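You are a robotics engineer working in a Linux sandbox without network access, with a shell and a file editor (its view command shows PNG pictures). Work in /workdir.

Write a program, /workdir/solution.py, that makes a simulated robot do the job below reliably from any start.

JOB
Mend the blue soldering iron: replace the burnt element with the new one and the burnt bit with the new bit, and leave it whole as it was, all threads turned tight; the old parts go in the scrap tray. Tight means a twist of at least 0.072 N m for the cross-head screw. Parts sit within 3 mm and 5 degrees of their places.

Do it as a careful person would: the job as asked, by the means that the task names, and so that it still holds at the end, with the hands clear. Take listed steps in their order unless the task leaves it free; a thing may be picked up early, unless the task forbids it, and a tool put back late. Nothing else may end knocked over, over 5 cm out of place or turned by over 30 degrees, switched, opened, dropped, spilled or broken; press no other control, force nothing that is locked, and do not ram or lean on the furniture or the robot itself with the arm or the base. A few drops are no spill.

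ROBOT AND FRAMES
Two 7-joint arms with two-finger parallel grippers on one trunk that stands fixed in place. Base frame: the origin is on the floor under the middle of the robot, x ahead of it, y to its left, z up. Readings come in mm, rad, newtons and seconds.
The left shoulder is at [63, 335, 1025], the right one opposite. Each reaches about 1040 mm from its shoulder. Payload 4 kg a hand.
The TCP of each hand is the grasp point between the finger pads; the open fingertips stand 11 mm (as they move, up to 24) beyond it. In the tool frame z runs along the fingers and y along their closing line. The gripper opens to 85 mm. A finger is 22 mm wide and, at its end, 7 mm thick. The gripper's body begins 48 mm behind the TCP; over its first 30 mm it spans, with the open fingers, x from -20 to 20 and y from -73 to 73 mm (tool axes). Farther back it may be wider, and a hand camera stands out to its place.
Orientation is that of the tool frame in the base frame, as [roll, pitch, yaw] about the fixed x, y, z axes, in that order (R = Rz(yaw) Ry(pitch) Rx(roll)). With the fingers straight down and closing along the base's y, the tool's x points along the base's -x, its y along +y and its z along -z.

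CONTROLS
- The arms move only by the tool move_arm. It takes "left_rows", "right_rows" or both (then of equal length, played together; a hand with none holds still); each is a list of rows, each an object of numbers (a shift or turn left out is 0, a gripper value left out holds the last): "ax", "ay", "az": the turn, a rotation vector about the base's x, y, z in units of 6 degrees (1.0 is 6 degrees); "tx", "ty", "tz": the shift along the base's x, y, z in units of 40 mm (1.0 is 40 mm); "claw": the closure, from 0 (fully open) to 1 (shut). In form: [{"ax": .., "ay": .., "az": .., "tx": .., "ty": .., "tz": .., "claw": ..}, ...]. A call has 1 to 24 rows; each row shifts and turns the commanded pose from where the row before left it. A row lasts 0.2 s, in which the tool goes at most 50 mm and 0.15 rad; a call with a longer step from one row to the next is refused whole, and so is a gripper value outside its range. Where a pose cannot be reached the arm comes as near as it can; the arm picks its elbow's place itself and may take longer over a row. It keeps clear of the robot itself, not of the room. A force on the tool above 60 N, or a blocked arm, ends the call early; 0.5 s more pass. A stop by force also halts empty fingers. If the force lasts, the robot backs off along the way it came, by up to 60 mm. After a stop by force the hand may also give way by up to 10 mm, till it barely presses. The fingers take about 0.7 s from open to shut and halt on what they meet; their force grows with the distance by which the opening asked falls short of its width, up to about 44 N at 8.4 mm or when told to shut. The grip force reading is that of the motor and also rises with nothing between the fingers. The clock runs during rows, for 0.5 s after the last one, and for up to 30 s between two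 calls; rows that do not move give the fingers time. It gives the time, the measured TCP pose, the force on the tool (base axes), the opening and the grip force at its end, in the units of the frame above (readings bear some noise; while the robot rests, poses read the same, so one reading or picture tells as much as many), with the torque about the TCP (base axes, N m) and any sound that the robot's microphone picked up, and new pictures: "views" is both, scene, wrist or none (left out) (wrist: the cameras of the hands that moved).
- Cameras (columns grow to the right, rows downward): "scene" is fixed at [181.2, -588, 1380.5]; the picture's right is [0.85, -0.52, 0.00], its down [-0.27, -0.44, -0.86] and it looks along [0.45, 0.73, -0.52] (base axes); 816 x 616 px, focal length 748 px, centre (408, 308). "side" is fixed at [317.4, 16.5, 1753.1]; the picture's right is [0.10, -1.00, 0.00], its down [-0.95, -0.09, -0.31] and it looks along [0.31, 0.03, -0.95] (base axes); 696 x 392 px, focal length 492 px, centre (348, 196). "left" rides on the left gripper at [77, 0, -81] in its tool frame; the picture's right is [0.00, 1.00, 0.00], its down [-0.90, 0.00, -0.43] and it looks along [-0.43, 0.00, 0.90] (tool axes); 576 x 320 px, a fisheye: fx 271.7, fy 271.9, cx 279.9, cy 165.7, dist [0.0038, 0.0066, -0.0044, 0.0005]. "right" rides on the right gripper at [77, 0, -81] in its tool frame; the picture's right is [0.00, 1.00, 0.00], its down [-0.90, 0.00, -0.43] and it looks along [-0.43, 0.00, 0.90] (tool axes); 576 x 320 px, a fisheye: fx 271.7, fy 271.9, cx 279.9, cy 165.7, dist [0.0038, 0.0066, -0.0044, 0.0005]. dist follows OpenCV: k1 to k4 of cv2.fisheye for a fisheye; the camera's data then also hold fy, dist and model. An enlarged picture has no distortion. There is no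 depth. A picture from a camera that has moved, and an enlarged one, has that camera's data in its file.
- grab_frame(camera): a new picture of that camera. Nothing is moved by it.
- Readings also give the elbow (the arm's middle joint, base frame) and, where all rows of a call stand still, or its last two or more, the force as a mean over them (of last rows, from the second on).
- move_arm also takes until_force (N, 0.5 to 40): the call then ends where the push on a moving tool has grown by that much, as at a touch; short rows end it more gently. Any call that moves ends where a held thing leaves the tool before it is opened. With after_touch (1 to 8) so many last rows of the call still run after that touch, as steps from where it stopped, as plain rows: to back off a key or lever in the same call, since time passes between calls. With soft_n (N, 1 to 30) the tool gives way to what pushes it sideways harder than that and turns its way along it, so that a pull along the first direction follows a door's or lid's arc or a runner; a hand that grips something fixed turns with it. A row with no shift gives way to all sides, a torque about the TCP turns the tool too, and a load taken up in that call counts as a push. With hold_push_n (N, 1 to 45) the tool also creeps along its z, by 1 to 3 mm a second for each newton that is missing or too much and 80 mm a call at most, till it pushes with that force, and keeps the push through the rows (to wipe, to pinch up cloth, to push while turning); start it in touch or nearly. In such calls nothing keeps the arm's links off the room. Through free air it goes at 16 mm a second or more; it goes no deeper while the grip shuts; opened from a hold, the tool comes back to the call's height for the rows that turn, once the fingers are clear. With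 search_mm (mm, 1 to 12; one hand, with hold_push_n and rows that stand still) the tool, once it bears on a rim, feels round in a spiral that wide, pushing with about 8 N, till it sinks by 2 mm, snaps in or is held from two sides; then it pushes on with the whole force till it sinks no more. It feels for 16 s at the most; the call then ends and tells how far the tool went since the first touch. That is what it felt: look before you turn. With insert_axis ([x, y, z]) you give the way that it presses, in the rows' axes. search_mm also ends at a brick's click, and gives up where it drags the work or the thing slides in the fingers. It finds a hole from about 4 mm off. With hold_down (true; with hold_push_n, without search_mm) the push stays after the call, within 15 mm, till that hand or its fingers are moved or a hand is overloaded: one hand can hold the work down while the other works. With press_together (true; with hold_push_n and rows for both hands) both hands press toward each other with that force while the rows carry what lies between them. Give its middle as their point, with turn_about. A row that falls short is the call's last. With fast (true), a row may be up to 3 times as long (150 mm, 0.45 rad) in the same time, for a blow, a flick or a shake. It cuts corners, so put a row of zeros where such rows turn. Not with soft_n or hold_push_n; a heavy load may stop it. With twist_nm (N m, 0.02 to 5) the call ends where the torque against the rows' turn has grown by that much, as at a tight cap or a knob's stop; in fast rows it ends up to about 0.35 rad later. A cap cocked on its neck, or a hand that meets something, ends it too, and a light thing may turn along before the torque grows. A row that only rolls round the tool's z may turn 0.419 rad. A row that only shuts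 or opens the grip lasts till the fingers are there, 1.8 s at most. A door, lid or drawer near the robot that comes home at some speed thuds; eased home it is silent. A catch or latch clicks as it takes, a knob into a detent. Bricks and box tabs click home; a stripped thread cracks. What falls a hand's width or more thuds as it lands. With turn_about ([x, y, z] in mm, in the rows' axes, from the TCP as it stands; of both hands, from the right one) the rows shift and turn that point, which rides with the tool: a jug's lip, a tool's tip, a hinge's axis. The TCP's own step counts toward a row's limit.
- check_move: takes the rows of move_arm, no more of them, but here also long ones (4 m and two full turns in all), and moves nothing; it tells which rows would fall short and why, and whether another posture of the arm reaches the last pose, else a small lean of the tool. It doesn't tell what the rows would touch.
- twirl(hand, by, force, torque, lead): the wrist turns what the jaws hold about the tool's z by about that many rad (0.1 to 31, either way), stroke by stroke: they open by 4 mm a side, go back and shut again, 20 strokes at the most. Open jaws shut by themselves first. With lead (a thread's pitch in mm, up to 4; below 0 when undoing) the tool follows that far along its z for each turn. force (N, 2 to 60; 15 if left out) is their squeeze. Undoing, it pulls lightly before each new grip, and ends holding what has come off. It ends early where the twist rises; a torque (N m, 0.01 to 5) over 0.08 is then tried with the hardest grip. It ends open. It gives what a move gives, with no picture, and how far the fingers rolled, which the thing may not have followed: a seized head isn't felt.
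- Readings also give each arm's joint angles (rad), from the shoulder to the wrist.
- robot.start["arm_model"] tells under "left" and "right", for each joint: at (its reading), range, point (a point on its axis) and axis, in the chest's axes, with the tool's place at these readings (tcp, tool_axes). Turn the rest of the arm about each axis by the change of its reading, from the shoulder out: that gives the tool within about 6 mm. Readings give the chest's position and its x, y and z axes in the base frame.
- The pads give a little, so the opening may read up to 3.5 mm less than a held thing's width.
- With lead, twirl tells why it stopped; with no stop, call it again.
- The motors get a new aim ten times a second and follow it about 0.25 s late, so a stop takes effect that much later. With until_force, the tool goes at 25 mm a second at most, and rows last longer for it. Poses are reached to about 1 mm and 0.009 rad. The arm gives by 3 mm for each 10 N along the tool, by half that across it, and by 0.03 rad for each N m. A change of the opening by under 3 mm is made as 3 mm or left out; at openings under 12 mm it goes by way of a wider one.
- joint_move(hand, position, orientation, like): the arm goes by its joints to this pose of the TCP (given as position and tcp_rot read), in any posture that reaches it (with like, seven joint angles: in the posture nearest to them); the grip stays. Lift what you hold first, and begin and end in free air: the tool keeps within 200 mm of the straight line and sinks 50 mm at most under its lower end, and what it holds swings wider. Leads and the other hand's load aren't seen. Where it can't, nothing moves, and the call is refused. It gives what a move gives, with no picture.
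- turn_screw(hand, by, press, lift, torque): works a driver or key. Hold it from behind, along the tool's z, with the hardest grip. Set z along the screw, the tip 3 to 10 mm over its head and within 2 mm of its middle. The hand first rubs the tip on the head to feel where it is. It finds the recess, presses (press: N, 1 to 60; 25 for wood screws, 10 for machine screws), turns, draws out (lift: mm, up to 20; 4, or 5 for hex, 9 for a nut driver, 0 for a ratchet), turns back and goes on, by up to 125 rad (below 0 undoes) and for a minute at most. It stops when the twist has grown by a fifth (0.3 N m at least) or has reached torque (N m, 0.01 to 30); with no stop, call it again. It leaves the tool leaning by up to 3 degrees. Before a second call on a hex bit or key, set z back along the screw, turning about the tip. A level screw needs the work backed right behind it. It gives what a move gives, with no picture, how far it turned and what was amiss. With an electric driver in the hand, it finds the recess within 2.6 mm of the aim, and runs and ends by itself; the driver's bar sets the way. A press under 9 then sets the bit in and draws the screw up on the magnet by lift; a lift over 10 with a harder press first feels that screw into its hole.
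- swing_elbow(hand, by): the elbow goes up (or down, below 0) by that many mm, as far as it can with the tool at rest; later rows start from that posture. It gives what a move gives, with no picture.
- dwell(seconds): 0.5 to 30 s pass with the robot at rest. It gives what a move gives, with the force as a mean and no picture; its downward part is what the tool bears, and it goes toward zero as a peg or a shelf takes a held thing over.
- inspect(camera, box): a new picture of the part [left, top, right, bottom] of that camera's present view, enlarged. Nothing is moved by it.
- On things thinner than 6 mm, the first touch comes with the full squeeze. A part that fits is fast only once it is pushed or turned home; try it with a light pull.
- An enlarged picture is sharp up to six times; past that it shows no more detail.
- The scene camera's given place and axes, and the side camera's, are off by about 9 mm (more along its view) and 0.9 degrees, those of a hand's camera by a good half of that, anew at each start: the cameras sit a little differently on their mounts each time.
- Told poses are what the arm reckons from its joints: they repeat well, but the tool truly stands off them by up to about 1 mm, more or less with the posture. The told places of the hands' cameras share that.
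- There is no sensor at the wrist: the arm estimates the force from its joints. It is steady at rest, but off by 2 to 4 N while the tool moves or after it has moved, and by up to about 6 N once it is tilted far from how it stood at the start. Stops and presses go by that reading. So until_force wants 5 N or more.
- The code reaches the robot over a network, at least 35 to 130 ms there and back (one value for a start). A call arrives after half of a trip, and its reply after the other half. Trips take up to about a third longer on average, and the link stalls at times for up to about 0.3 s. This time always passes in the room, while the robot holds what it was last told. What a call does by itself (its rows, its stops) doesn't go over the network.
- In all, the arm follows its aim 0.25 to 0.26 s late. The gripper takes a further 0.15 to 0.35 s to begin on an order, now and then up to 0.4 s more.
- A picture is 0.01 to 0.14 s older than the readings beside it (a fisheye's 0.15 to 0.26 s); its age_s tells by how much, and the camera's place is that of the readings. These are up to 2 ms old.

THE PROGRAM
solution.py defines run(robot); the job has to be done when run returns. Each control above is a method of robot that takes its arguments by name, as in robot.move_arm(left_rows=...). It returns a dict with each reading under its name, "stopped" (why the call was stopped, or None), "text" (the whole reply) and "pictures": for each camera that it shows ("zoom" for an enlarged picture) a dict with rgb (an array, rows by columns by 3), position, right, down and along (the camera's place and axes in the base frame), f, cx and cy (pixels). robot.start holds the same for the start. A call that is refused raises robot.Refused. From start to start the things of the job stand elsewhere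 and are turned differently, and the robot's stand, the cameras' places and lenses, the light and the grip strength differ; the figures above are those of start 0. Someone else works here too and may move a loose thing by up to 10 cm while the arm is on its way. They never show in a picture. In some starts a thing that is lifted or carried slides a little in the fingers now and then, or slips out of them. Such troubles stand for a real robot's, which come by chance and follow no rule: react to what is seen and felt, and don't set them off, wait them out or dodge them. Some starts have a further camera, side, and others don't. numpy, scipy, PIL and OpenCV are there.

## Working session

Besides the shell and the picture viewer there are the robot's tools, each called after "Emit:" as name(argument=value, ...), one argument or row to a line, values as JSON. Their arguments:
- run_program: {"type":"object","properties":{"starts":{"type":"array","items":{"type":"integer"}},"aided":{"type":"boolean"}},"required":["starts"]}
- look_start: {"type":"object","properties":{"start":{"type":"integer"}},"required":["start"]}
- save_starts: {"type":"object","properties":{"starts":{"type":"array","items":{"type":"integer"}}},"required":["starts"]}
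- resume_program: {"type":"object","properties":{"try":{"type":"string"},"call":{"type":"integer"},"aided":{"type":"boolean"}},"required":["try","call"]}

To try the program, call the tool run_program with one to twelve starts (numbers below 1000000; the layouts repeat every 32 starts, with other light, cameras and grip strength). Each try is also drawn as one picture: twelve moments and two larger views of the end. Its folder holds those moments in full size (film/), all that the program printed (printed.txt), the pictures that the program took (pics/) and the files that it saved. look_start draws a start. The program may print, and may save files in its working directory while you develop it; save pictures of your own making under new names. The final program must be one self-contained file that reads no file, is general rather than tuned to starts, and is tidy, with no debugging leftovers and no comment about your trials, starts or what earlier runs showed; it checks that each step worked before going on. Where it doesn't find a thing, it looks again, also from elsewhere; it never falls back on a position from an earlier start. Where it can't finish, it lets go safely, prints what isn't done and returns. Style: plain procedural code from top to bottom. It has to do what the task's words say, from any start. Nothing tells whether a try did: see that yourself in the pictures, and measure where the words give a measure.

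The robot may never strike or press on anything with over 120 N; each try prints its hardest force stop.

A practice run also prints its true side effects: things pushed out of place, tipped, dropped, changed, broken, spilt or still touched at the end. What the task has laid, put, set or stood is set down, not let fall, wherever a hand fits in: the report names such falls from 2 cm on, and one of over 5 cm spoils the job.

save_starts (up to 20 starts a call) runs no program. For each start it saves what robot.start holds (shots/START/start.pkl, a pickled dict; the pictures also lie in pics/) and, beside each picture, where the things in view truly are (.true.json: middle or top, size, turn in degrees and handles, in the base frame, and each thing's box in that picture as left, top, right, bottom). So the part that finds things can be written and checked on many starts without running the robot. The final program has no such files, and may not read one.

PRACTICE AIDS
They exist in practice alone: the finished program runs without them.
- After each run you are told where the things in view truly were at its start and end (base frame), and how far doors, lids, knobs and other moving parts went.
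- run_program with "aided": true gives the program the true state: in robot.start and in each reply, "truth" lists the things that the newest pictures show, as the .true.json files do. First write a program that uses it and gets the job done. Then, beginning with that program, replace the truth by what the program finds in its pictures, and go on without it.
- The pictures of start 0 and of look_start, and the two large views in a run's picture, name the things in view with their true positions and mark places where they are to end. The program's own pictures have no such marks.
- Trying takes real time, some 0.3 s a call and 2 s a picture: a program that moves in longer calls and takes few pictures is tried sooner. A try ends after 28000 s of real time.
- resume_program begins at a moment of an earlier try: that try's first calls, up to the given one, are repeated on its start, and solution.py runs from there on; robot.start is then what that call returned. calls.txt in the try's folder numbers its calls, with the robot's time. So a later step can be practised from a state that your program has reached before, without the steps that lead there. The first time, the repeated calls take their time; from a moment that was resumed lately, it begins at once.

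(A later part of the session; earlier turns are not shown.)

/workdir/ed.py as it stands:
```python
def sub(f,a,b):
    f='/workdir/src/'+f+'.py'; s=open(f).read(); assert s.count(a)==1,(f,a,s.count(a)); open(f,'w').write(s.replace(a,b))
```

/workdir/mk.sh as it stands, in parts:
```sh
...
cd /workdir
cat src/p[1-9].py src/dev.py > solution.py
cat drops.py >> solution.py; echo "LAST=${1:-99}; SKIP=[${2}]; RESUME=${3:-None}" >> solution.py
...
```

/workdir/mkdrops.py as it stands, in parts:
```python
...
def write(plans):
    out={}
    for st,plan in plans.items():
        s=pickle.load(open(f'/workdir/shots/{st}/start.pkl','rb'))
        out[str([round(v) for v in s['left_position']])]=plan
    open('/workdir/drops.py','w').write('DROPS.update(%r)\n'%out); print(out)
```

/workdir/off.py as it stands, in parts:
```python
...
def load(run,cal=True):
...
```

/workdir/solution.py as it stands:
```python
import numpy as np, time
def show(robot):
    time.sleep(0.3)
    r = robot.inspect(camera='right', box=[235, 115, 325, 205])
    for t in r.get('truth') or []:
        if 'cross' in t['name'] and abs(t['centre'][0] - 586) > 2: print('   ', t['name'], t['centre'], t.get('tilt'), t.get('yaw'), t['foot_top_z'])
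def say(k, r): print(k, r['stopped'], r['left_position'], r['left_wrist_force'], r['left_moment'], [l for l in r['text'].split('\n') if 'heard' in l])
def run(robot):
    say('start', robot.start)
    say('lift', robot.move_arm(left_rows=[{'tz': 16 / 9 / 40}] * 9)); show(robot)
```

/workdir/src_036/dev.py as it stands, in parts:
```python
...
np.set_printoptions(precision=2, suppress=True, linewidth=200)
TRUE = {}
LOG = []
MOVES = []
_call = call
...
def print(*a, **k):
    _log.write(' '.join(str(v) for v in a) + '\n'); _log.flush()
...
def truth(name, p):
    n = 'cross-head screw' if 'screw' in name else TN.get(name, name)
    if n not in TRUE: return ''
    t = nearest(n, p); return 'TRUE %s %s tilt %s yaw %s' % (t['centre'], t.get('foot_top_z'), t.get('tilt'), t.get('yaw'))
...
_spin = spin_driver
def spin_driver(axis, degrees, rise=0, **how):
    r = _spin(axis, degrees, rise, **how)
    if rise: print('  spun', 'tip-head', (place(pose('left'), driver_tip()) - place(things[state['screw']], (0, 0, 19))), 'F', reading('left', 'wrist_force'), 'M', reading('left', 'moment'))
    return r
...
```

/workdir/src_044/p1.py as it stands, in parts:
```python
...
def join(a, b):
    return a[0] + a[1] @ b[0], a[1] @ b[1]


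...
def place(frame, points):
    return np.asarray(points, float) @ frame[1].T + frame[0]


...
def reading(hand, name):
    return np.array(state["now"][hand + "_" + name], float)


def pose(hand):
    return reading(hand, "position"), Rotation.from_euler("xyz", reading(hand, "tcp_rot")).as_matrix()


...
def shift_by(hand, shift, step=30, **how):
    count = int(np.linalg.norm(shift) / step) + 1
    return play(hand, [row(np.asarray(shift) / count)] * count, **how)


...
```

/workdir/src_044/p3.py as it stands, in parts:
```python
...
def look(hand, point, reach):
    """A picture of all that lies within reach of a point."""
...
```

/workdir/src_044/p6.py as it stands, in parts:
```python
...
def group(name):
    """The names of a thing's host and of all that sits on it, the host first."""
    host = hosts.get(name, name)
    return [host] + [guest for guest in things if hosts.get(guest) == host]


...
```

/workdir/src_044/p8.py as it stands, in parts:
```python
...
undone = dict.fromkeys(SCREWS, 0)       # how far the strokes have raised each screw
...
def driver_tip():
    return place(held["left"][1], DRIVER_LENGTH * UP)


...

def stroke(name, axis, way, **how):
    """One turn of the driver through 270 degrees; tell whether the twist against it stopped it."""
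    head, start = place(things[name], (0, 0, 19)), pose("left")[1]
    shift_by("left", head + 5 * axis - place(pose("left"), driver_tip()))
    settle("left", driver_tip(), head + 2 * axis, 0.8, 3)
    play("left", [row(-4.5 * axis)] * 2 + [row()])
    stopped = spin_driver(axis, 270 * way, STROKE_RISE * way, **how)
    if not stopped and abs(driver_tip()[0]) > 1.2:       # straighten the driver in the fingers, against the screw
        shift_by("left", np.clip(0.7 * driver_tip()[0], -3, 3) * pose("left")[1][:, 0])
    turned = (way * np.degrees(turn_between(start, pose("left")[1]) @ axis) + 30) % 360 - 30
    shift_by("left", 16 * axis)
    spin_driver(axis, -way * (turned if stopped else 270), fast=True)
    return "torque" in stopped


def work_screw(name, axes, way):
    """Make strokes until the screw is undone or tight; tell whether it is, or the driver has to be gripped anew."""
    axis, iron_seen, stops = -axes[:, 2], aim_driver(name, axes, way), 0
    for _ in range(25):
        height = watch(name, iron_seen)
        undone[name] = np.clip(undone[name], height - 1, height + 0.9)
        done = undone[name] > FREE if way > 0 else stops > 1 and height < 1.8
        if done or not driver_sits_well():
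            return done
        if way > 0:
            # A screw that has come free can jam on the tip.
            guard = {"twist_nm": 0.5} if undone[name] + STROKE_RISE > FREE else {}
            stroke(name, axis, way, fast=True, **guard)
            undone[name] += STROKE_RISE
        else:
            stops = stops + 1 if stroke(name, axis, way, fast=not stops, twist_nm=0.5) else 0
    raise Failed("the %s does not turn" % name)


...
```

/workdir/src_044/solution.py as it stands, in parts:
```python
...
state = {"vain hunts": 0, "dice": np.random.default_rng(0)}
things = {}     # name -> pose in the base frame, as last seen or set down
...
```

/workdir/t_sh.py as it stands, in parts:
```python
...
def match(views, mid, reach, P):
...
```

```bash
cd /workdir && cat runs/035_start1001/printed.txt runs/035_start1003/printed.txt; cat drops.py; python3 - <<'EOF'
from ed import sub
sub('p8','''def stroke(name, axis, way, **how):
    """One turn of the driver through 270 degrees; tell whether the twist against it stopped it."""
''','''def stroke(name, axis, way, threaded, **how):
    """One turn of the driver through 270 degrees; tell whether the twist against it stopped it.

    A screw that is off its thread rides up on a tip that bears on it sideways, so the tip is drawn out slowly.
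    """
''')
sub('p8','''    if not stopped and abs(driver_tip()[0]) > 1.2:       # straighten the driver in the fingers, against the screw
''','''    if threaded and not stopped and abs(driver_tip()[0]) > 1.2:     # straighten the driver in the fingers, on the screw
''')
sub('p8','''    shift_by("left", 16 * axis)
''','''    shift_by("left", 16 * axis, step=2)
''')
sub('p8','''            stroke(name, axis, way, fast=True, **guard)
''','''            stroke(name, axis, way, undone[name] < 4, fast=True, **guard)
''')
sub('p8','''stroke(name, axis, way, fast=not stops, twist_nm=0.5)''','''stroke(name, axis, way, height < 4, fast=not stops, twist_nm=0.5)''')
s=open('src/dev.py').read()
s=s.replace("""    r = _spin(axis, degrees, rise, **how)
    if rise:""","""    if rise: print('  pressed', 'tip-head', (place(pose('left'), driver_tip()) - place(things[state['screw']], (0, 0, 19))), 'F', reading('left', 'wrist_force'), 'M', reading('left', 'moment'), how, 'undone %.2f' % undone[state['screw']])
    r = _spin(axis, degrees, rise, **how)
    if rise and PEEK:
        look('right', place(things[state['screw']], (0, 0, 20)), 20); print('  PEEK', state['calls'], truth(state['screw'], things[state['screw']][0]), truth('driver', things[state['screw']][0]))
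    if rise:""").replace("TRUE = {}\n","TRUE = {}\nPEEK = True\n",1)
open('src/dev.py','w').write(s)
EOF
./mk.sh 5; awk 'length>120' src/p8.py
```

```text
Trouble in taking out the second screw: the second screw does not come off
Trouble in tightening the screws: the second screw or the driver's tip is not seen
Trouble in tightening the screws: the third screw or the driver's tip is not seen
The iron is mended.
Trouble in fitting the new element: the new element was not found again
Trouble in fitting the new element: the new element was not found again
Trouble in fitting the new element: the new element was not found again
Trouble in fitting the new element: the new element was not found again
Not done: fitting the new element; putting in the third screw; putting in the second screw; putting in the first screw; tightening the screws; fitting the new bit.

2014 solution.py
```

Emit:
run_program(
  starts=[1008,1001,1002,1006],
  aided=true,
)

```text
start 1008: the program ran to its end; ended at 1147 s after 582 calls; force stops 0; side effects: none; picture: runs/050_start1008/film.png
truly, at the start (base frame, mm): new element middle [433.0, 223.0, 760.0], turned 81.0 degrees; new bit middle [522.0, 296.0, 777.0], turned -74.0 degrees; cross-head screw middle [586.0, 101.0, 882.0], turned -90.0 degrees; cross-head screw middle [586.0, 139.0, 882.0], turned -90.0 degrees; cross-head screw middle [553.0, 120.0, 882.0], turned -90.0 degrees; burnt element middle [575.0, 120.0, 918.0], turned -90.0 degrees; burnt bit middle [575.0, 120.0, 977.0], turned -90.0 degrees; iron scrap top [641.0, -285.0, 744.0], turned -107.0 degrees; cross screwdriver middle [461.0, -32.0, 755.0], turned 94.0 degrees; screw block middle [536.0, -80.0, 751.0], turned -95.0 degrees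; scrap tray middle [641.0, -285.0, 752.0], turned -107.0 degrees
truly, at the end (base frame, mm): new element middle [433.0, 223.0, 760.0], turned 81.0 degrees; new bit middle [522.0, 296.0, 777.0], turned -74.0 degrees; cross-head screw middle [540.0, -49.0, 761.0], turned -180.0 degrees; cross-head screw middle [538.0, -80.0, 761.0], turned 144.0 degrees; cross-head screw middle [542.0, -20.0, 761.0], turned 106.0 degrees; burnt element middle [575.0, 120.0, 918.0], turned -90.0 degrees; burnt bit middle [633.0, -308.0, 748.0], turned 72.0 degrees; iron scrap top [642.0, -284.0, 744.0], turned -106.0 degrees; spares block middle [510.0, 339.0, 751.0], turned -74.0 degrees

start 1001: the program ran to its end; ended at 1165 s after 587 calls; force stops 0; side effects: none; picture: runs/050_start1001/film.png
truly, at the start (base frame, mm): new element middle [467.0, 186.0, 789.0], turned 30.0 degrees; new bit middle [585.0, 279.0, 777.0], turned -87.0 degrees; cross-head screw middle [586.0, 51.0, 882.0], turned -90.0 degrees; cross-head screw middle [586.0, 89.0, 882.0], turned -90.0 degrees; cross-head screw middle [553.0, 70.0, 882.0], turned -90.0 degrees; burnt element middle [575.0, 70.0, 918.0], turned -90.0 degrees; burnt bit middle [575.0, 70.0, 977.0], turned -90.0 degrees; iron scrap top [690.0, -332.0, 744.0], turned -110.0 degrees; cross screwdriver middle [479.0, -91.0, 755.0], turned 77.0 degrees; spares block middle [582.0, 324.0, 751.0], turned -87.0 degrees
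truly, at the end (base frame, mm): new element middle [467.0, 186.0, 789.0], turned 30.0 degrees; new bit middle [585.0, 279.0, 777.0], turned -87.0 degrees; cross-head screw middle [680.0, -90.0, 761.0], turned 153.0 degrees; cross-head screw middle [673.0, -121.0, 761.0], turned 156.0 degrees; cross-head screw middle [687.0, -61.0, 761.0], turned 110.0 degrees; burnt element middle [575.0, 70.0, 918.0], turned -90.0 degrees; burnt bit middle [700.0, -303.0, 748.0], turned -110.0 degrees; iron scrap top [691.0, -331.0, 744.0], turned -110.0 degrees; spares block middle [582.0, 324.0, 751.0], turned -87.0 degrees

start 1002: the program ran to its end; ended at 4246 s after 1954 calls; force stops 0; side effects: bay screwdriver on the floor; picture: runs/050_start1002/film.png
truly, at the start (base frame, mm): new element middle [544.0, 255.0, 789.0], turned -95.0 degrees; new bit middle [669.0, 166.0, 777.0], turned -53.0 degrees; cross-head screw middle [636.0, 39.0, 882.0], turned -90.0 degrees; cross-head screw middle [603.0, 20.0, 882.0], turned -90.0 degrees; burnt element middle [625.0, 20.0, 918.0], turned -90.0 degrees; burnt bit middle [625.0, 20.0, 977.0], turned -90.0 degrees; iron scrap top [650.0, -343.0, 744.0], turned -108.0 degrees
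truly, at the end (base frame, mm): new element middle [544.0, 255.0, 789.0], turned -95.0 degrees; new bit middle [669.0, 166.0, 777.0], turned -53.0 degrees; cross-head screw middle [636.0, 1.0, 882.0], turned -90.0 degrees; cross-head screw middle [636.0, 39.0, 882.0], turned -90.0 degrees; cross-head screw middle [603.0, 20.0, 887.0], turned 112.0 degrees; burnt element middle [625.0, 20.0, 918.0], turned -90.0 degrees; burnt bit middle [658.0, -322.0, 748.0], turned 72.0 degrees; iron scrap top [651.0, -342.0, 744.0], turned -108.0 degrees

start 1006: the program ran to its end; ended at 1227 s after 603 calls; force stops 0; side effects: none; picture: runs/050_start1006/film.png
truly, at the start (base frame, mm): new element middle [479.0, 197.0, 789.0], turned -102.0 degrees; new bit middle [480.0, 274.0, 777.0], turned -65.0 degrees; cross-head screw middle [586.0, 101.0, 882.0], turned -90.0 degrees; cross-head screw middle [586.0, 139.0, 882.0], turned -90.0 degrees; cross-head screw middle [553.0, 120.0, 882.0], turned -90.0 degrees; burnt element middle [575.0, 120.0, 918.0], turned -90.0 degrees; burnt bit middle [575.0, 120.0, 977.0], turned -90.0 degrees; iron scrap top [662.0, -170.0, 744.0], turned -118.0 degrees; cross screwdriver middle [507.0, 7.0, 755.0], turned 82.0 degrees; scrap tray middle [662.0, -170.0, 752.0], turned -118.0 degrees
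truly, at the end (base frame, mm): new element middle [479.0, 197.0, 789.0], turned -102.0 degrees; new bit middle [480.0, 274.0, 777.0], turned -65.0 degrees; cross-head screw middle [706.0, 74.0, 761.0], turned 166.0 degrees; cross-head screw middle [691.0, 48.0, 761.0], turned 171.0 degrees; burnt element middle [575.0, 120.0, 918.0], turned -90.0 degrees; burnt bit middle [645.0, -202.0, 748.0], turned 64.0 degrees; iron scrap top [660.0, -172.0, 744.0], turned -117.0 degrees; spares block middle [461.0, 315.0, 751.0], turned -65.0 degrees
```

```bash
cd /workdir && cp final_044.py solution.py; n=$(grep -n "Trouble\|left the tool\|thud" runs/050_start1002/log.txt | head -1 | cut -d: -f1); sed -n "$((n-28)),$((n+25))p" runs/050_start1002/log.txt | grep -v "fit#" | sed 's/  */ /g' | cut -c1-210; grep -c "" runs/050_start1002/log.txt; grep "Trouble\|HUNTED" runs/050_start1002/log.txt | cut -c1-200
```

```text
 watch -> 4.20 tip [ 0.04 0.34 160.76] grip [-1.33 -0.14 -0.24]
 pressed tip-head [ 0.34 0.79 -3.73] F [1.8 1.6 5. ] M [ 0.1 0.53 -0.01] {'fast': True} undone 4.20
 PEEK 230 TRUE [603.0, 20.0, 887.0] [877.0, 896.0] tilt 0 yaw -157.0 TRUE [598.0, 25.0, 995.0] [892.0, 1098.0] tilt 88 yaw 69.0
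 spun tip-head [ 0.6 -0.23 -2.56] F [ 2.6 -0.2 6.9] M [ 0.21 0.52 -0.01]
 stroke -> False t 511.1 TRUE [603.0, 20.0, 887.0] [877.0, 896.0] tilt 0 yaw -157.0
 watch -> 4.80 tip [ -3.22 0.34 157.58] grip [-2.77 -0.14 -3.42]
 pressed tip-head [ 0.03 0.24 -3.68] F [-2. 1.8 3. ] M [0.08 0.16 0.01] {'fast': True, 'twist_nm': 0.5} undone 4.80
 PEEK 238 TRUE [603.0, 20.0, 887.0] [877.0, 896.0] tilt 0 yaw 111.0 TRUE [598.0, 25.0, 995.0] [893.0, 1098.0] tilt 88 yaw 56.0
 spun tip-head [ 0.78 0.04 -2.98] F [2.5 0.3 4. ] M [0.17 0.57 0.01]
 stroke -> False t 528.7 TRUE [603.0, 20.0, 887.0] [877.0, 896.0] tilt 0 yaw 112.0
 watch -> 4.80 tip [ -3.15 0.34 154.5 ] grip [-2.6 -0.14 -6.5 ]
drive -> True 
>drive (second screw,1) c 242 t 532.4
 STOP 245 joint_move stopped (left hand): the held thing left the tool
 TEXT joint_move ['heard: thud, thud']
 TEXT move_arm ['heard: thud, thud']
>hunt (driver,[ 490.3 142.67 1195.6 ]) c 246 t 542.2
 revisit 57 256 3077
 search#9 driver [266, 268] [ 469. -236.] [ 48. 130.] None (<[ 557.6 -376.5 758.4] z[-0.99 0.1 -0.04]>,0.15)
 revisit 54 275 1774
 search#10 driver [281, 283] [ 474. -193.] [ 49. 110.] None (None,0)
 revisit 47 289 7
 revisit 80 295 1111
 revisit 45 301 40
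 revisit 76 306 62
 revisit 10 311 2123
 search#11 driver [281, 283] [ 465. -203.] [ 49. 110.] None (None,0)
 revisit 8 314 15
 revisit 6 317 32
 revisit 41 321 2
 revisit 43 324 0
 revisit 14 328 19
 revisit 71 334 7098
 search#12 driver [336, 338] [ 464. -220.] [ 48. 127.] None (None,0)
 revisit 69 343 7372
 search#13 driver [336, 338] [ 475. -215.] [ 48. 122.] None (None,0)
 revisit 16 347 13
 revisit 28 351 2384
 search#14 driver [266, 268] [ 465. -218.] [ 48. 124.] None (<[ 412.4 -355.3 750.8] z[0.04 1. 0.03]>,0.16)
748
HUNTED driver None [([408.0, 59.0, 761.0], 52, 38.0)]
Trouble in undoing the screws: the driver was not found again
HUNTED driver None [([408.0, 59.0, 761.0], 52, 38.0)]
HUNTED driver None [([408.0, 59.0, 761.0], 52, 38.0)]
Trouble in undoing the screws: the driver was not found again
HUNTED driver None [([408.0, 59.0, 761.0], 52, 38.0)]
HUNTED driver None [([408.0, 59.0, 761.0], 52, 38.0)]
Trouble in undoing the screws: the driver was not found again
HUNTED driver None [([408.0, 59.0, 761.0], 52, 38.0)]
HUNTED driver None [([408.0, 59.0, 761.0], 52, 38.0)]
Trouble in undoing the screws: the driver was not found again
HUNTED driver None [([408.0, 59.0, 761.0], 52, 38.0)]
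HUNTED driver None [([408.0, 59.0, 761.0], 52, 38.0)]
Trouble in undoing the screws: the driver was not found again
HUNTED driver None [([408.0, 59.0, 761.0], 52, 38.0)]
HUNTED driver None [([408.0, 59.0, 761.0], 52, 38.0)]
Trouble in undoing the screws: the driver was not found again
HUNTED driver None [([408.0, 59.0, 761.0], 52, 38.0)]
```

```bash
cd /workdir && cat > t_str.py <<'EOF'
import re,sys
for run in sys.argv[1:]:
    print('=====',run); line=''
    for l in open(f'runs/{run}/log.txt'):
        l=re.sub(' +',' ',l.strip()).replace('[ ','[').replace(' ]',']')
        if l.startswith('>drive') or 'take_stations' in l: print(l[:40] if l[0]=='>' else l[-9:])
        elif l.startswith('pressed'): line='P'+l[16:].split('{')[0]
        elif l.startswith('PEEK'): m=re.findall(r'TRUE \[[^\]]*\] (\[[^\]]*\]) tilt \d+ yaw (\S+)',l); line+=' | '+(' '.join('%s y%s'%(a.replace('.0',''),b[:-2]) for a,b in m))
        elif l.startswith('spun'): line+=' S'+l[13:]
        elif l.startswith('watch') and line: print(line,'h',l[9:].split('grip')[0]); line=''
        elif 'STOP' in l and line: line+=' STOP '+l.split('):')[-1][:25]
EOF
python3 t_str.py 050_start1008 | cut -c1-215
```

```text
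===== 050_start1008
>drive (first screw,1) c 132 t 283.5
 lean 0.0
P [-0.34 0.6 -2.69] F [-2.5 1.5 6.7] M [0.2 -0.18 -0.14]  | [873, 892] y127 [888, 1095] y127 S [-0.14 0.74 -3.16] F [0. 1.5 6.2] M [-0.15 -0.02 -0.07] h 0.59 tip [6.28 -0.53 163.07] 
P [-0.28 0.63 -2.86] F [-0.4 0.6 5.6] M [0.1 0.24 -0.12]  | [874, 893] y36 [889, 1095] y126 S [0.31 0.36 -2.28] F [-1.1 2.3 7.7] M [-0.35 -0.08 -0.09] h 1.20 tip [5.12 -0.53 163.35] 
P [0.13 0.9 -3.33] F [-1.5 1.7 5.2] M [-0.01 -0.14 -0.23]  | [874, 893] y-54 [889, 1096] y126 S [0.19 0.23 -2.73] F [-1.3 2. 5.7] M [0. -0.19 -0.22] h 1.90 tip [5.03 -0.53 163.3] 
P [-0.01 0.3 -3.4] F [-1.9 2.2 6.8] M [-0.15 -0.14 -0.02]  | [875, 894] y-145 [890, 1096] y125 S [0. 0.55 -2.5] F [-1.2 1.4 7.1] M [-0.13 0. -0.16] h 2.49 tip [4.48 -0.53 163.45] 
P [0.15 0.57 -3.44] F [-0.6 1.3 4.8] M [0.16 -0.04 -0.15]  | [875, 894] y123 [890, 1097] y126 S [-0.11 0.43 -2.82] F [-3. 0. 5.9] M [0.03 -0.2 -0.09] h 2.90 tip [4.03 -0.53 163.21] 
P [-0.16 0.22 -3.] F [0. 1.7 4.3] M [-0.11 -0.06 -0.01]  | [876, 895] y32 [891, 1098] y124 S [-0.29 -0.16 -2.39] F [-2.2 1. 5.4] M [0.05 -0.04 -0.26] h 3.69 tip [3.74 -0.53 163.2] 
P [0.24 0.34 -3.09] F [-0.6 2. 4.5] M [-0.13 0.01 -0.22]  | [877, 896] y-58 [892, 1098] y127 S [-0.55 0.34 -2.68] F [-2.7 0.8 6.8] M [-0.04 -0.1 -0.02] h 4.19 tip [3.61 -0.53 162.86] 
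P [0.1 0.35 -2.65] F [-0.5 1.6 7.] M [-0.03 0.04 -0.01]  | [877, 896] y-148 [892, 1099] y122 S [-0.16 0.3 -1.86] F [-1.2 -1.4 5.2] M [0.34 0.03 -0.14] h 4.89 tip [0.75 -0.53 157.87] 
P [0.22 -0.01 -2.76] F [-1.8 -0.3 7.] M [0.01 -0.14 -0.06]  | [877, 896] y122 [893, 1099] y121 S [-0. 0.1 -2.47] F [-1.8 -0.4 7.3] M [0.08 0.03 -0.04] h 4.70 tip [0.91 -0.53 157.76] 
>drive (second screw,1) c 239 t 485.3
 lean 0.0
P [-0.19 -0.36 -2.47] F [-0.6 2.2 8.1] M [-0.25 0. 0.01]  | [873, 892] y171 [888, 1095] y80 S [-0.71 -0.11 -1.96] F [-1.2 1.6 5.9] M [-0.14 0.29 0.01] h 0.50 tip [7.8 -0.27 155.56] 
P [0.03 -0.12 -2.95] F [0.3 1.4 7.1] M [-0.17 0.13 0.04]  | [874, 893] y80 [889, 1095] y78 S [-0.54 -0.14 -2.23] F [-1.3 2.5 7.3] M [0.03 0.12 -0.13] h 1.10 tip [7.62 -0.28 155.19] 
P [-0.17 0.08 -2.38] F [-0.6 2.6 7.2] M [-0.35 -0.12 -0.09]  | [874, 893] y-9 [889, 1096] y79 S [-0.18 -0.36 -1.96] F [-1.8 1.9 4.7] M [-0.04 -0.05 0.06] h 2.00 tip [7.77 -0.28 155.49] 
P [-0.09 -0.1 -3.28] F [-1.4 1.8 5.5] M [0.01 -0.22 -0.04]  | [875, 894] y-99 [890, 1097] y80 S [-0.01 0.01 -2.5] F [-1. 1.4 5.7] M [-0.18 0.14 -0.14] h 2.60 tip [7.18 -0.28 155.81] 
P [0.31 0.05 -3.32] F [0. 2.1 5.4] M [-0.26 -0.03 0.09]  | [875, 894] y172 [891, 1097] y78 S [-0.63 -0.26 -2.63] F [-1.1 1.6 5.4] M [-0.38 -0.12 -0.14] h 3.50 tip [6.78 -0.28 155.07] 
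P [0.35 -0.34 -2.97] F [-0.4 2.6 6.3] M [-0.22 0.08 -0.03]  | [876, 895] y82 [891, 1098] y78 S [-0.54 -0.29 -2.55] F [-2.4 0.6 7.1] M [0.12 -0.1 -0.21] h 3.90 tip [6.96 -0.28 155.32] 
P [-0.31 -0.26 -2.93] F [-2.1 -0.3 6.] M [0.23 -0.3 0.03]  | [877, 896] y-9 [892, 1098] y81 S [-0.67 -0.01 -2.42] F [-2.9 2.4 6.7] M [-0.41 -0.15 0.02] h 4.50 tip [6.93 -0.28 155.31] 
P [-0.39 -0.36 -3.22] F [-1.3 2.4 5.4] M [-0.16 -0.01 -0.11]  | [877, 896] y-99 [892, 1099] y80 S [-0.45 -0.03 -2.2] F [-3.9 3.2 5.6] M [-0.45 -0.16 0.01] h 5.10 tip [-0.96 -0.28 155.39] 
P [-0.16 -0.06 -3.6] F [0.2 1.5 4.8] M [0. 0.01 -0.09]  | [877, 896] y171 [893, 1098] y70 S [-0.16 -0.19 -3.29] F [-0.3 1.1 6.] M [-0.23 0.07 -0.04] h 5.50 tip [-1.03 -0.28 155.03] 
>drive (third screw,1) c 347 t 691.0
 lean 0.0
P [0.26 -0.46 -1.99] F [-1. 1.3 5.1] M [-0.34 -0.05 0.03]  | [873, 892] y151 [888, 1094] y154 S [-0.12 -0.4 -2.68] F [-1. 0.7 7.1] M [-0.1 0.08 -0.03] h 0.80 tip [-1.03 -0.13 156.2] 
P [0.26 -0.36 -2.83] F [-0.9 0.4 4.6] M [0.26 -0.1 -0.03]  | [874, 893] y61 [889, 1095] y151 S [0.03 -0.68 -2.03] F [-1.5 3. 8.4] M [-0.37 0.09 -0.09] h 1.50 tip [-1.4 -0.13 156.07] 
P [0.18 0.26 -3.] F [-1.1 2.9 6.5] M [-0.44 0.01 0.05]  | [874, 893] y-29 [890, 1095] y160 S [0.21 -0.61 -1.99] F [-2.2 0.2 8.2] M [-0.29 -0.05 -0.19] h 1.99 tip [-1.04 -0.13 156.31] 
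P [0.58 -0.29 -2.94] F [-0.6 0.5 7.1] M [-0.01 0.15 -0.04]  | [875, 894] y-119 [890, 1096] y153 S [0. -0.23 -2.34] F [0.2 0.5 5.3] M [-0.19 0.28 -0.05] h 2.80 tip [-1.33 -0.13 156.22] 
P [0.41 0.05 -3.04] F [-0.8 1.5 6.2] M [-0.18 -0.07 -0.03]  | [875, 894] y151 [891, 1097] y160 S [0.02 -0.5 -2.23] F [0.3 0.7 6.9] M [-0.24 0.11 -0.19] h 3.40 tip [-1.15 -0.13 156.23] 
P [0.06 -0.18 -3.17] F [-1.6 1.9 4.8] M [0.03 -0.16 -0.01]  | [876, 895] y61 [891, 1097] y155 S [0.12 -0.4 -2.46] F [-2.1 1.1 5.6] M [-0.11 0.06 -0.23] h 3.90 tip [-1.21 -0.13 156.29] 
P [0.03 -0.12 -3.12] F [0.8 0.4 6.6] M [-0.01 0.24 -0.03]  | [877, 896] y-29 [892, 1098] y158 S [0.12 -0.44 -2.42] F [-1.5 0.4 6.6] M [-0.16 0.25 -0.14] h 4.50 tip [-1.17 -0.13 156.4] 
P [0.2 -0.06 -3.23] F [0. 1.7 4.3] M [-0.15 0.08 -0.06]  | [877, 896] y-119 [893, 1098] y154 S [-0.11 -0.71 -2.33] F [-1.3 1.8 6.6] M [-0.17 0.12 -0.16] h 5.20 tip [-1.05 -0.13 156.44] 
P [0.04 -0.07 -3.17] F [-1.8 1.4 5.9] M [0.09 -0.09 0.1]  | [877, 896] y151 [893, 1099] y156 S [0.3 -0.17 -2.96] F [-0.5 0.3 7.] M [-0.27 -0.01 0.01] h 5.40 tip [-1.32 -0.13 156.24] 
```

```bash
cd /workdir && cat > t_slide.py <<'EOF'
import glob,re,sys,numpy as np
for f in sorted(glob.glob('runs/029*/log.txt')+glob.glob('runs/03[0-4]*/log.txt')+glob.glob('runs/05*/log.txt')):
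    cur=None; prev=None; out=[]; st=False
    for l in open(f):
        m=re.match(r'\s*>drive \((\w+) screw,(-?1)\)',l)
        if m: cur=m.groups(); prev=None; st=False
        if 'stroke ->' in l: st=True
        m=re.match(r'\s*watch .*-> (-?[\d.]+) tip \[([^\]]*)\]',l)
        if m and cur:
            h=float(m.group(1)); t=np.array(m.group(2).split(),float)
            if prev is not None and st:
                d=t-prev[1]
                if abs(d[0])>2.5 or abs(d[2])>1.3: out.append('%s%s h%.1f>%.1f dx%.1f dz%.1f'%(cur[0][:2],'+' if cur[1]=='1' else '-',prev[0],h,d[0],d[2]))
            prev=h,t; st=False
    print(f[5:-8],' | '.join(out))
EOF
python3 t_slide.py | cut -c1-330; grep -H "left the tool" runs/0[2345]*/log.txt | grep -v "check_grip\|^.*if hand" | sed 's/  */ /g' | cut -c1-140
```

```text
029_start0 
029_start17 
029_start27 
029_start6 
030_start11 
030_start30 
030_start38 
030_start48 
031_start21 
031_start28 
031_start4 
031_start9 
032_start13 
032_start18 
032_start26 
032_start7 
033_start13 
033_start18 
033_start26 
033_start7 
034_start16 
034_start27 
034_start3 
034_start5 
050_start1001 
050_start1002 
050_start1006 
050_start1008 
runs/025_start3/log.txt: STOP 67 joint_move stopped (right hand): the held thing left the tool
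runs/027_start0/log.txt: STOP 43 joint_move stopped (right hand): the held thing left the tool
runs/027_start5/log.txt: STOP 532 move_arm stopped in row 18 (left hand): the held thing left the tool
runs/028_start2/log.txt: STOP 469 joint_move stopped (right hand): the held thing left the tool
runs/029_start0/log.txt: STOP 65 joint_move stopped (right hand): the held thing left the tool
runs/029_start27/log.txt: STOP 440 joint_move stopped (right hand): the held thing left the tool
runs/031_start28/log.txt: STOP 564 joint_move stopped (right hand): the held thing left the tool
runs/031_start28/log.txt: STOP 589 joint_move stopped (right hand): the held thing left the tool
runs/031_start28/log.txt: STOP 914 move_arm stopped in row 4 (left hand): the held thing left the tool
runs/031_start4/log.txt: STOP 931 move_arm stopped in row 3 (left hand): the held thing left the tool
runs/032_start13/log.txt: STOP 838 joint_move stopped (right hand): the held thing left the tool
runs/032_start13/log.txt: STOP 2878 move_arm stopped in row 7 (left hand): the held thing left the tool
runs/032_start13/log.txt: STOP 3672 move_arm stopped in row 1 (right hand): the held thing left the tool
runs/032_start13/log.txt: STOP 3692 move_arm stopped in row 1 (right hand): the held thing left the tool
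runs/032_start18/log.txt: STOP 2151 move_arm stopped in row 1 (left hand): the held thing left the tool
runs/032_start26/log.txt: STOP 4270 move_arm stopped in row 6 (right hand): the held thing left the tool
runs/032_start7/log.txt: STOP 2934 move_arm stopped in row 1 (right hand): the held thing left the tool
runs/032_start7/log.txt: STOP 2945 move_arm stopped in row 1 (right hand): the held thing left the tool
runs/033_start13/log.txt: STOP 288 move_arm stopped in row 19 (left hand): the held thing left the tool
runs/033_start13/log.txt: STOP 599 joint_move stopped (left hand): the held thing left the tool
runs/033_start26/log.txt: STOP 125 move_arm stopped in row 9 (right hand): the held thing left the tool
runs/034_start3/log.txt: STOP 833 joint_move stopped (right hand): the held thing left the tool
runs/034_start3/log.txt: STOP 1442 joint_move stopped (left hand): the held thing left the tool
runs/050_start1002/log.txt: STOP 245 joint_move stopped (left hand): the held thing left the tool
```

```bash
cd /workdir && python3 t_str.py 050_start1002 | cut -c1-215 | head -14; sed -n 228,250p runs/050_start1002/calls.txt | tr '\n' ';'; python3 - <<'EOF'
import pickle,numpy as np
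D=pickle.load(open('/workdir/runs/050_start1002/D.pkl','rb'))
for n,name,t,r in D['moves']:
    if 226<=n<=247: print(n,name,t,r['left_position'],r['left_tcp_rot'],r['left_wrist_force'],r['left_gripper_width'],r['left_gripper_force'],r['left_joint angles'])
EOF
```

```text
===== 050_start1002
>drive (first screw,1) c 141 t 321.5
 lean 2.5
P [0.32 0.3 -2.18] F [0. 0.1 4.1] M [0.17 0.32 0.03]  | [873, 892] y120 [888, 1094] y53 S [0.2 -0.09 -2.4] F [-0.6 2.3 4.6] M [-0.04 0.4 0.01] h 0.60 tip [-0.83 0.34 160.37] 
P [0.05 -0.17 -2.9] F [1.6 -0.7 4.1] M [0.31 0.38 0.01]  | [874, 893] y27 [889, 1095] y78 S [0.33 -0.19 -2.01] F [0.2 -0.4 6.7] M [0.36 0.64 0.03] h 1.09 tip [-0.13 0.34 160.5] 
P [0.09 0.22 -3.17] F [-0.1 1.1 4.5] M [0.14 0.45 0.06]  | [874, 893] y-64 [889, 1095] y70 S [0.54 -0.4 -2.18] F [2.6 1.1 6.5] M [-0.02 0.35 0.02] h 1.70 tip [0.99 0.34 160.31] 
P [-0.11 0.31 -2.79] F [1.4 0.4 4.6] M [0.07 0.35 0.01]  | [875, 894] y-155 [890, 1096] y73 S [0.36 0.29 -2.03] F [-0.8 -0.2 6.2] M [0.26 0.13 0.09] h 2.50 tip [1.14 0.34 160.47] 
P [0.03 0.34 -3.36] F [1.3 -0.3 3.6] M [0.08 0.33 0.09]  | [875, 894] y116 [891, 1097] y80 S [0.33 0.65 -2.45] F [0.3 0.1 5.4] M [0.15 0.22 -0.01] h 3.20 tip [1.15 0.34 160.55] 
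P [0.13 0.18 -3.53] F [1. 0.8 3.4] M [-0.14 0.25 0.08]  | [876, 895] y25 [891, 1097] y81 S [0.64 -0.34 -2.82] F [0.4 0.7 7.5] M [-0.17 0.29 0.06] h 3.90 tip [1.33 0.34 160.82] 
P [0.22 0.44 -4.02] F [-0.1 0. 4.7] M [0.14 0.31 0.03]  | [876, 895] y-66 [892, 1098] y75 S [0.77 0.12 -2.96] F [0.1 1.4 4.3] M [-0.23 0.31 0.07] h 4.20 tip [0.04 0.34 160.76] 
P [0.34 0.79 -3.73] F [1.8 1.6 5.] M [0.1 0.53 -0.01]  | [877, 896] y-157 [892, 1098] y69 S [0.6 -0.23 -2.56] F [2.6 -0.2 6.9] M [0.21 0.52 -0.01] h 4.80 tip [-3.22 0.34 157.58] 
P [0.03 0.24 -3.68] F [-2. 1.8 3.] M [0.08 0.16 0.01]  | [877, 896] y111 [893, 1098] y56 S [0.78 0.04 -2.98] F [2.5 0.3 4.] M [0.17 0.57 0.01] h 4.80 tip [-3.15 0.34 154.5] 
>drive (second screw,1) c 242 t 532.4
228 497.1 s move_arm;229 502.8 s move_arm;230 503.2 s inspect;231 505.4 s move_arm;232 511.1 s move_arm;233 511.5 s inspect;234 512.8 s move_arm;235 513.6 s move_arm;236 514.8 s move_arm;237 520.4 s move_arm;238 520.8 s inspect;239 523.1 s move_arm;240 528.7 s move_arm;241 529.1 s inspect;242 532.4 s move_arm;243 535.5 s joint_move;244 539.1 s joint_move;245 541.4 s joint_move;246 542.2 s move_arm;247 545.3 s joint_move;248 548.3 s joint_move;249 551.3 s joint_move;250 554.5 s joint_move;226 move_arm 495.1 [597.8, 24.0, 1060.4] [-3.111, 0.019, -2.705] [1.8, -0.4, 0.2] 32.0 27.7 [0.414, 0.805, -0.339, 0.632, 0.246, 1.693, 2.093]
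227 move_arm 495.9 [597.7, 24.1, 1059.0] [-3.112, 0.019, -2.705] [2.6, -0.8, -0.4] 32.0 27.3 [0.414, 0.805, -0.339, 0.635, 0.246, 1.689, 2.093]
228 move_arm 497.1 [597.4, 24.4, 1053.3] [-3.109, 0.024, -2.705] [1.8, 1.6, 5.0] 32.0 28.1 [0.408, 0.794, -0.34, 0.677, 0.248, 1.656, 2.086]
229 move_arm 502.8 [596.1, 23.8, 1054.4] [3.112, 0.037, 2.0] [2.6, -0.2, 6.9] 32.0 27.8 [0.71, 0.785, 0.578, 0.716, -0.407, 1.67, -2.34]
231 move_arm 505.4 [595.7, 24.0, 1065.5] [3.114, 0.033, 1.999] [1.0, -0.8, -2.5] 32.0 27.6 [0.698, 0.791, 0.576, 0.663, -0.408, 1.716, -2.349]
232 move_arm 511.1 [595.9, 24.7, 1065.7] [-3.105, 0.022, -2.707] [2.3, 0.5, -1.2] 31.2 27.4 [0.405, 0.796, -0.368, 0.635, 0.267, 1.696, 2.086]
234 move_arm 512.8 [594.4, 23.2, 1059.9] [-3.105, 0.022, -2.707] [2.7, 0.4, -1.7] 31.2 27.5 [0.403, 0.791, -0.37, 0.665, 0.265, 1.672, 2.077]
235 move_arm 513.6 [593.7, 22.5, 1056.4] [-3.107, 0.023, -2.707] [1.4, 0.5, -2.7] 31.2 28.1 [0.401, 0.789, -0.37, 0.681, 0.265, 1.66, 2.073]
236 move_arm 514.8 [594.5, 22.3, 1050.7] [-3.11, 0.023, -2.705] [-2.0, 1.8, 3.0] 31.2 28.0 [0.401, 0.792, -0.37, 0.693, 0.267, 1.648, 2.072]
237 move_arm 520.4 [595.2, 26.6, 1051.3] [3.112, 0.035, 2.005] [2.5, 0.3, 4.0] 31.2 27.8 [0.689, 0.77, 0.504, 0.738, -0.351, 1.646, -2.36]
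239 move_arm 523.1 [593.9, 26.6, 1063.1] [3.114, 0.033, 2.0] [1.4, 0.7, -1.8] 31.2 28.0 [0.681, 0.771, 0.503, 0.693, -0.351, 1.688, -2.365]
240 move_arm 528.7 [594.0, 22.4, 1063.6] [-3.107, 0.021, -2.708] [1.9, -0.2, -3.0] 31.2 27.6 [0.4, 0.798, -0.398, 0.644, 0.286, 1.693, 2.072]
242 move_arm 532.4 [566.4, 35.5, 1148.8] [-2.974, 0.119, -2.698] [1.6, 0.6, -1.9] 31.2 27.4 [0.346, 0.571, -0.431, 0.812, 0.264, 1.593, 2.051]
243 joint_move 535.5 [566.6, 35.2, 1148.5] [-2.974, 0.119, -2.698] [1.0, 0.3, -1.5] 31.2 27.7 [0.346, 0.571, -0.431, 0.812, 0.264, 1.593, 2.051]
244 joint_move 539.1 [504.9, 114.2, 1172.7] [-2.905, 0.337, -2.6] [1.7, 0.4, -1.6] 31.2 27.2 [0.182, 0.192, -0.487, 1.344, 0.312, 1.281, 1.96]
245 joint_move 541.4 [497.4, 151.3, 1147.5] [-3.108, 0.274, -2.126] [1.4, 0.5, -1.1] 0.0 20.3 [0.403, 0.36, -0.26, 1.14, 0.367, 1.639, 1.511]
246 move_arm 542.2 [497.3, 151.3, 1147.3] [-3.108, 0.274, -2.126] [1.4, 0.4, -1.1] 0.0 20.6 [0.401, 0.36, -0.26, 1.14, 0.368, 1.639, 1.511]
247 joint_move 545.3 [497.3, 151.3, 1147.3] [-3.108, 0.274, -2.126] [1.1, 0.3, 0.3] 0.0 20.0 [0.401, 0.36, -0.26, 1.14, 0.367, 1.639, 1.511]
```

```bash
cd /workdir && sed -i "s/if 'stroke ->' in l/if re.search(r'stroke +->',l)/" t_slide.py && python3 t_slide.py | cut -c1-330; python3 - <<'EOF'
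import pickle,numpy as np
for run in ('050_start1008','050_start1001','050_start1002','050_start1006'):
    D=pickle.load(open('/workdir/runs/%s/D.pkl'%run,'rb')); p=None; print(run)
    for n,name,t,r in D['moves']:
        w=r['left_gripper_width']
        if p and 28<w<36 and 28<p[1]<36 and abs(w-p[1])>0.25: print('  ',n,name,'dur %.1f'%(t-p[0]),p[1],'->',w,'dz %.1f'%(r['left_position'][2]-p[2]),'force',r['left_gripper_force'])
        p=t,w,r['left_position'][2]
EOF
```

```text
029_start0 
029_start17 
029_start27 fi+ h1.7>2.8 dx-2.7 dz0.2
029_start6 
030_start11 
030_start30 
030_start38 
030_start48 fi- h-0.2>-0.1 dx1.8 dz-2.3 | se- h4.8>4.2 dx-0.7 dz-1.5 | se- h1.3>0.8 dx-0.2 dz-1.3
031_start21 fi+ h-0.0>0.8 dx-2.5 dz0.4 | th+ h0.2>0.6 dx-0.1 dz1.6
031_start28 fi+ h4.2>4.9 dx1.3 dz-3.9 | se+ h0.9>1.1 dx0.2 dz-1.7 | se+ h4.9>5.2 dx5.4 dz-0.1
031_start4 
031_start9 
032_start13 se+ h0.5>1.1 dx1.1 dz-3.8
032_start18 
032_start26 se+ h0.2>0.6 dx-0.2 dz-1.7 | se+ h0.6>1.3 dx-6.0 dz-2.8
032_start7 fi+ h0.2>0.9 dx0.8 dz2.0 | fi+ h0.9>1.4 dx-1.3 dz-2.0
033_start13 fi+ h4.2>4.7 dx-0.6 dz-4.4
033_start18 
033_start26 se+ h0.3>0.8 dx-3.9 dz-2.9 | se+ h0.8>1.3 dx-3.5 dz-2.6
033_start7 
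034_start16 
034_start27 
034_start3 fi+ h1.2>1.8 dx-3.3 dz-1.7 | fi+ h3.0>3.7 dx-4.3 dz-1.8 | se+ h0.2>0.8 dx9.4 dz-2.2 | se- h4.8>4.2 dx3.6 dz-3.1 | se- h4.2>4.0 dx5.3 dz1.6 | se- h1.7>1.1 dx-6.8 dz-0.7 | se- h1.1>0.6 dx4.8 dz-2.5 | th- h0.7>0.2 dx6.6 dz-0.8
034_start5 
050_start1001 se+ h1.2>2.2 dx-0.5 dz-6.1 | th+ h0.3>0.6 dx-10.7 dz-0.3
050_start1002 fi+ h4.2>4.8 dx-3.3 dz-3.2 | fi+ h4.8>4.8 dx0.1 dz-3.1
050_start1006 fi+ h0.4>1.1 dx4.3 dz-1.7 | fi+ h1.1>1.7 dx-0.0 dz-2.3 | fi+ h1.7>2.3 dx-1.6 dz-1.9 | se+ h0.8>1.2 dx-8.5 dz-0.1 | th+ h0.3>0.5 dx-8.3 dz-0.2
050_start1008 fi+ h4.2>4.9 dx-2.9 dz-5.0 | se+ h4.5>5.1 dx-7.9 dz0.1
050_start1008
   140 joint_move dur 1.8 33.2 -> 32.8 dz 48.6 force 38.8
   147 move_arm dur 2.8 32.8 -> 32.3 dz -5.0 force 38.9
   181 move_arm dur 5.4 32.3 -> 31.5 dz 0.3 force 38.7
050_start1001
   199 move_arm dur 5.3 33.1 -> 32.4 dz 0.0 force 36.8
   264 move_arm dur 4.1 32.4 -> 31.6 dz -0.5 force 34.2
   293 move_arm dur 5.5 31.6 -> 31.2 dz -0.3 force 33.6
050_start1002
   170 move_arm dur 5.7 33.3 -> 32.8 dz 0.1 force 27.8
   177 move_arm dur 5.7 32.8 -> 32.5 dz 0.9 force 27.9
   219 move_arm dur 5.7 32.5 -> 32.0 dz 1.0 force 27.6
   232 move_arm dur 5.7 32.0 -> 31.2 dz 0.2 force 27.4
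050_start1006
   149 joint_move dur 2.3 32.5 -> 31.6 dz 24.0 force 22.3
   184 move_arm dur 5.4 31.6 -> 31.3 dz 0.4 force 21.5
```

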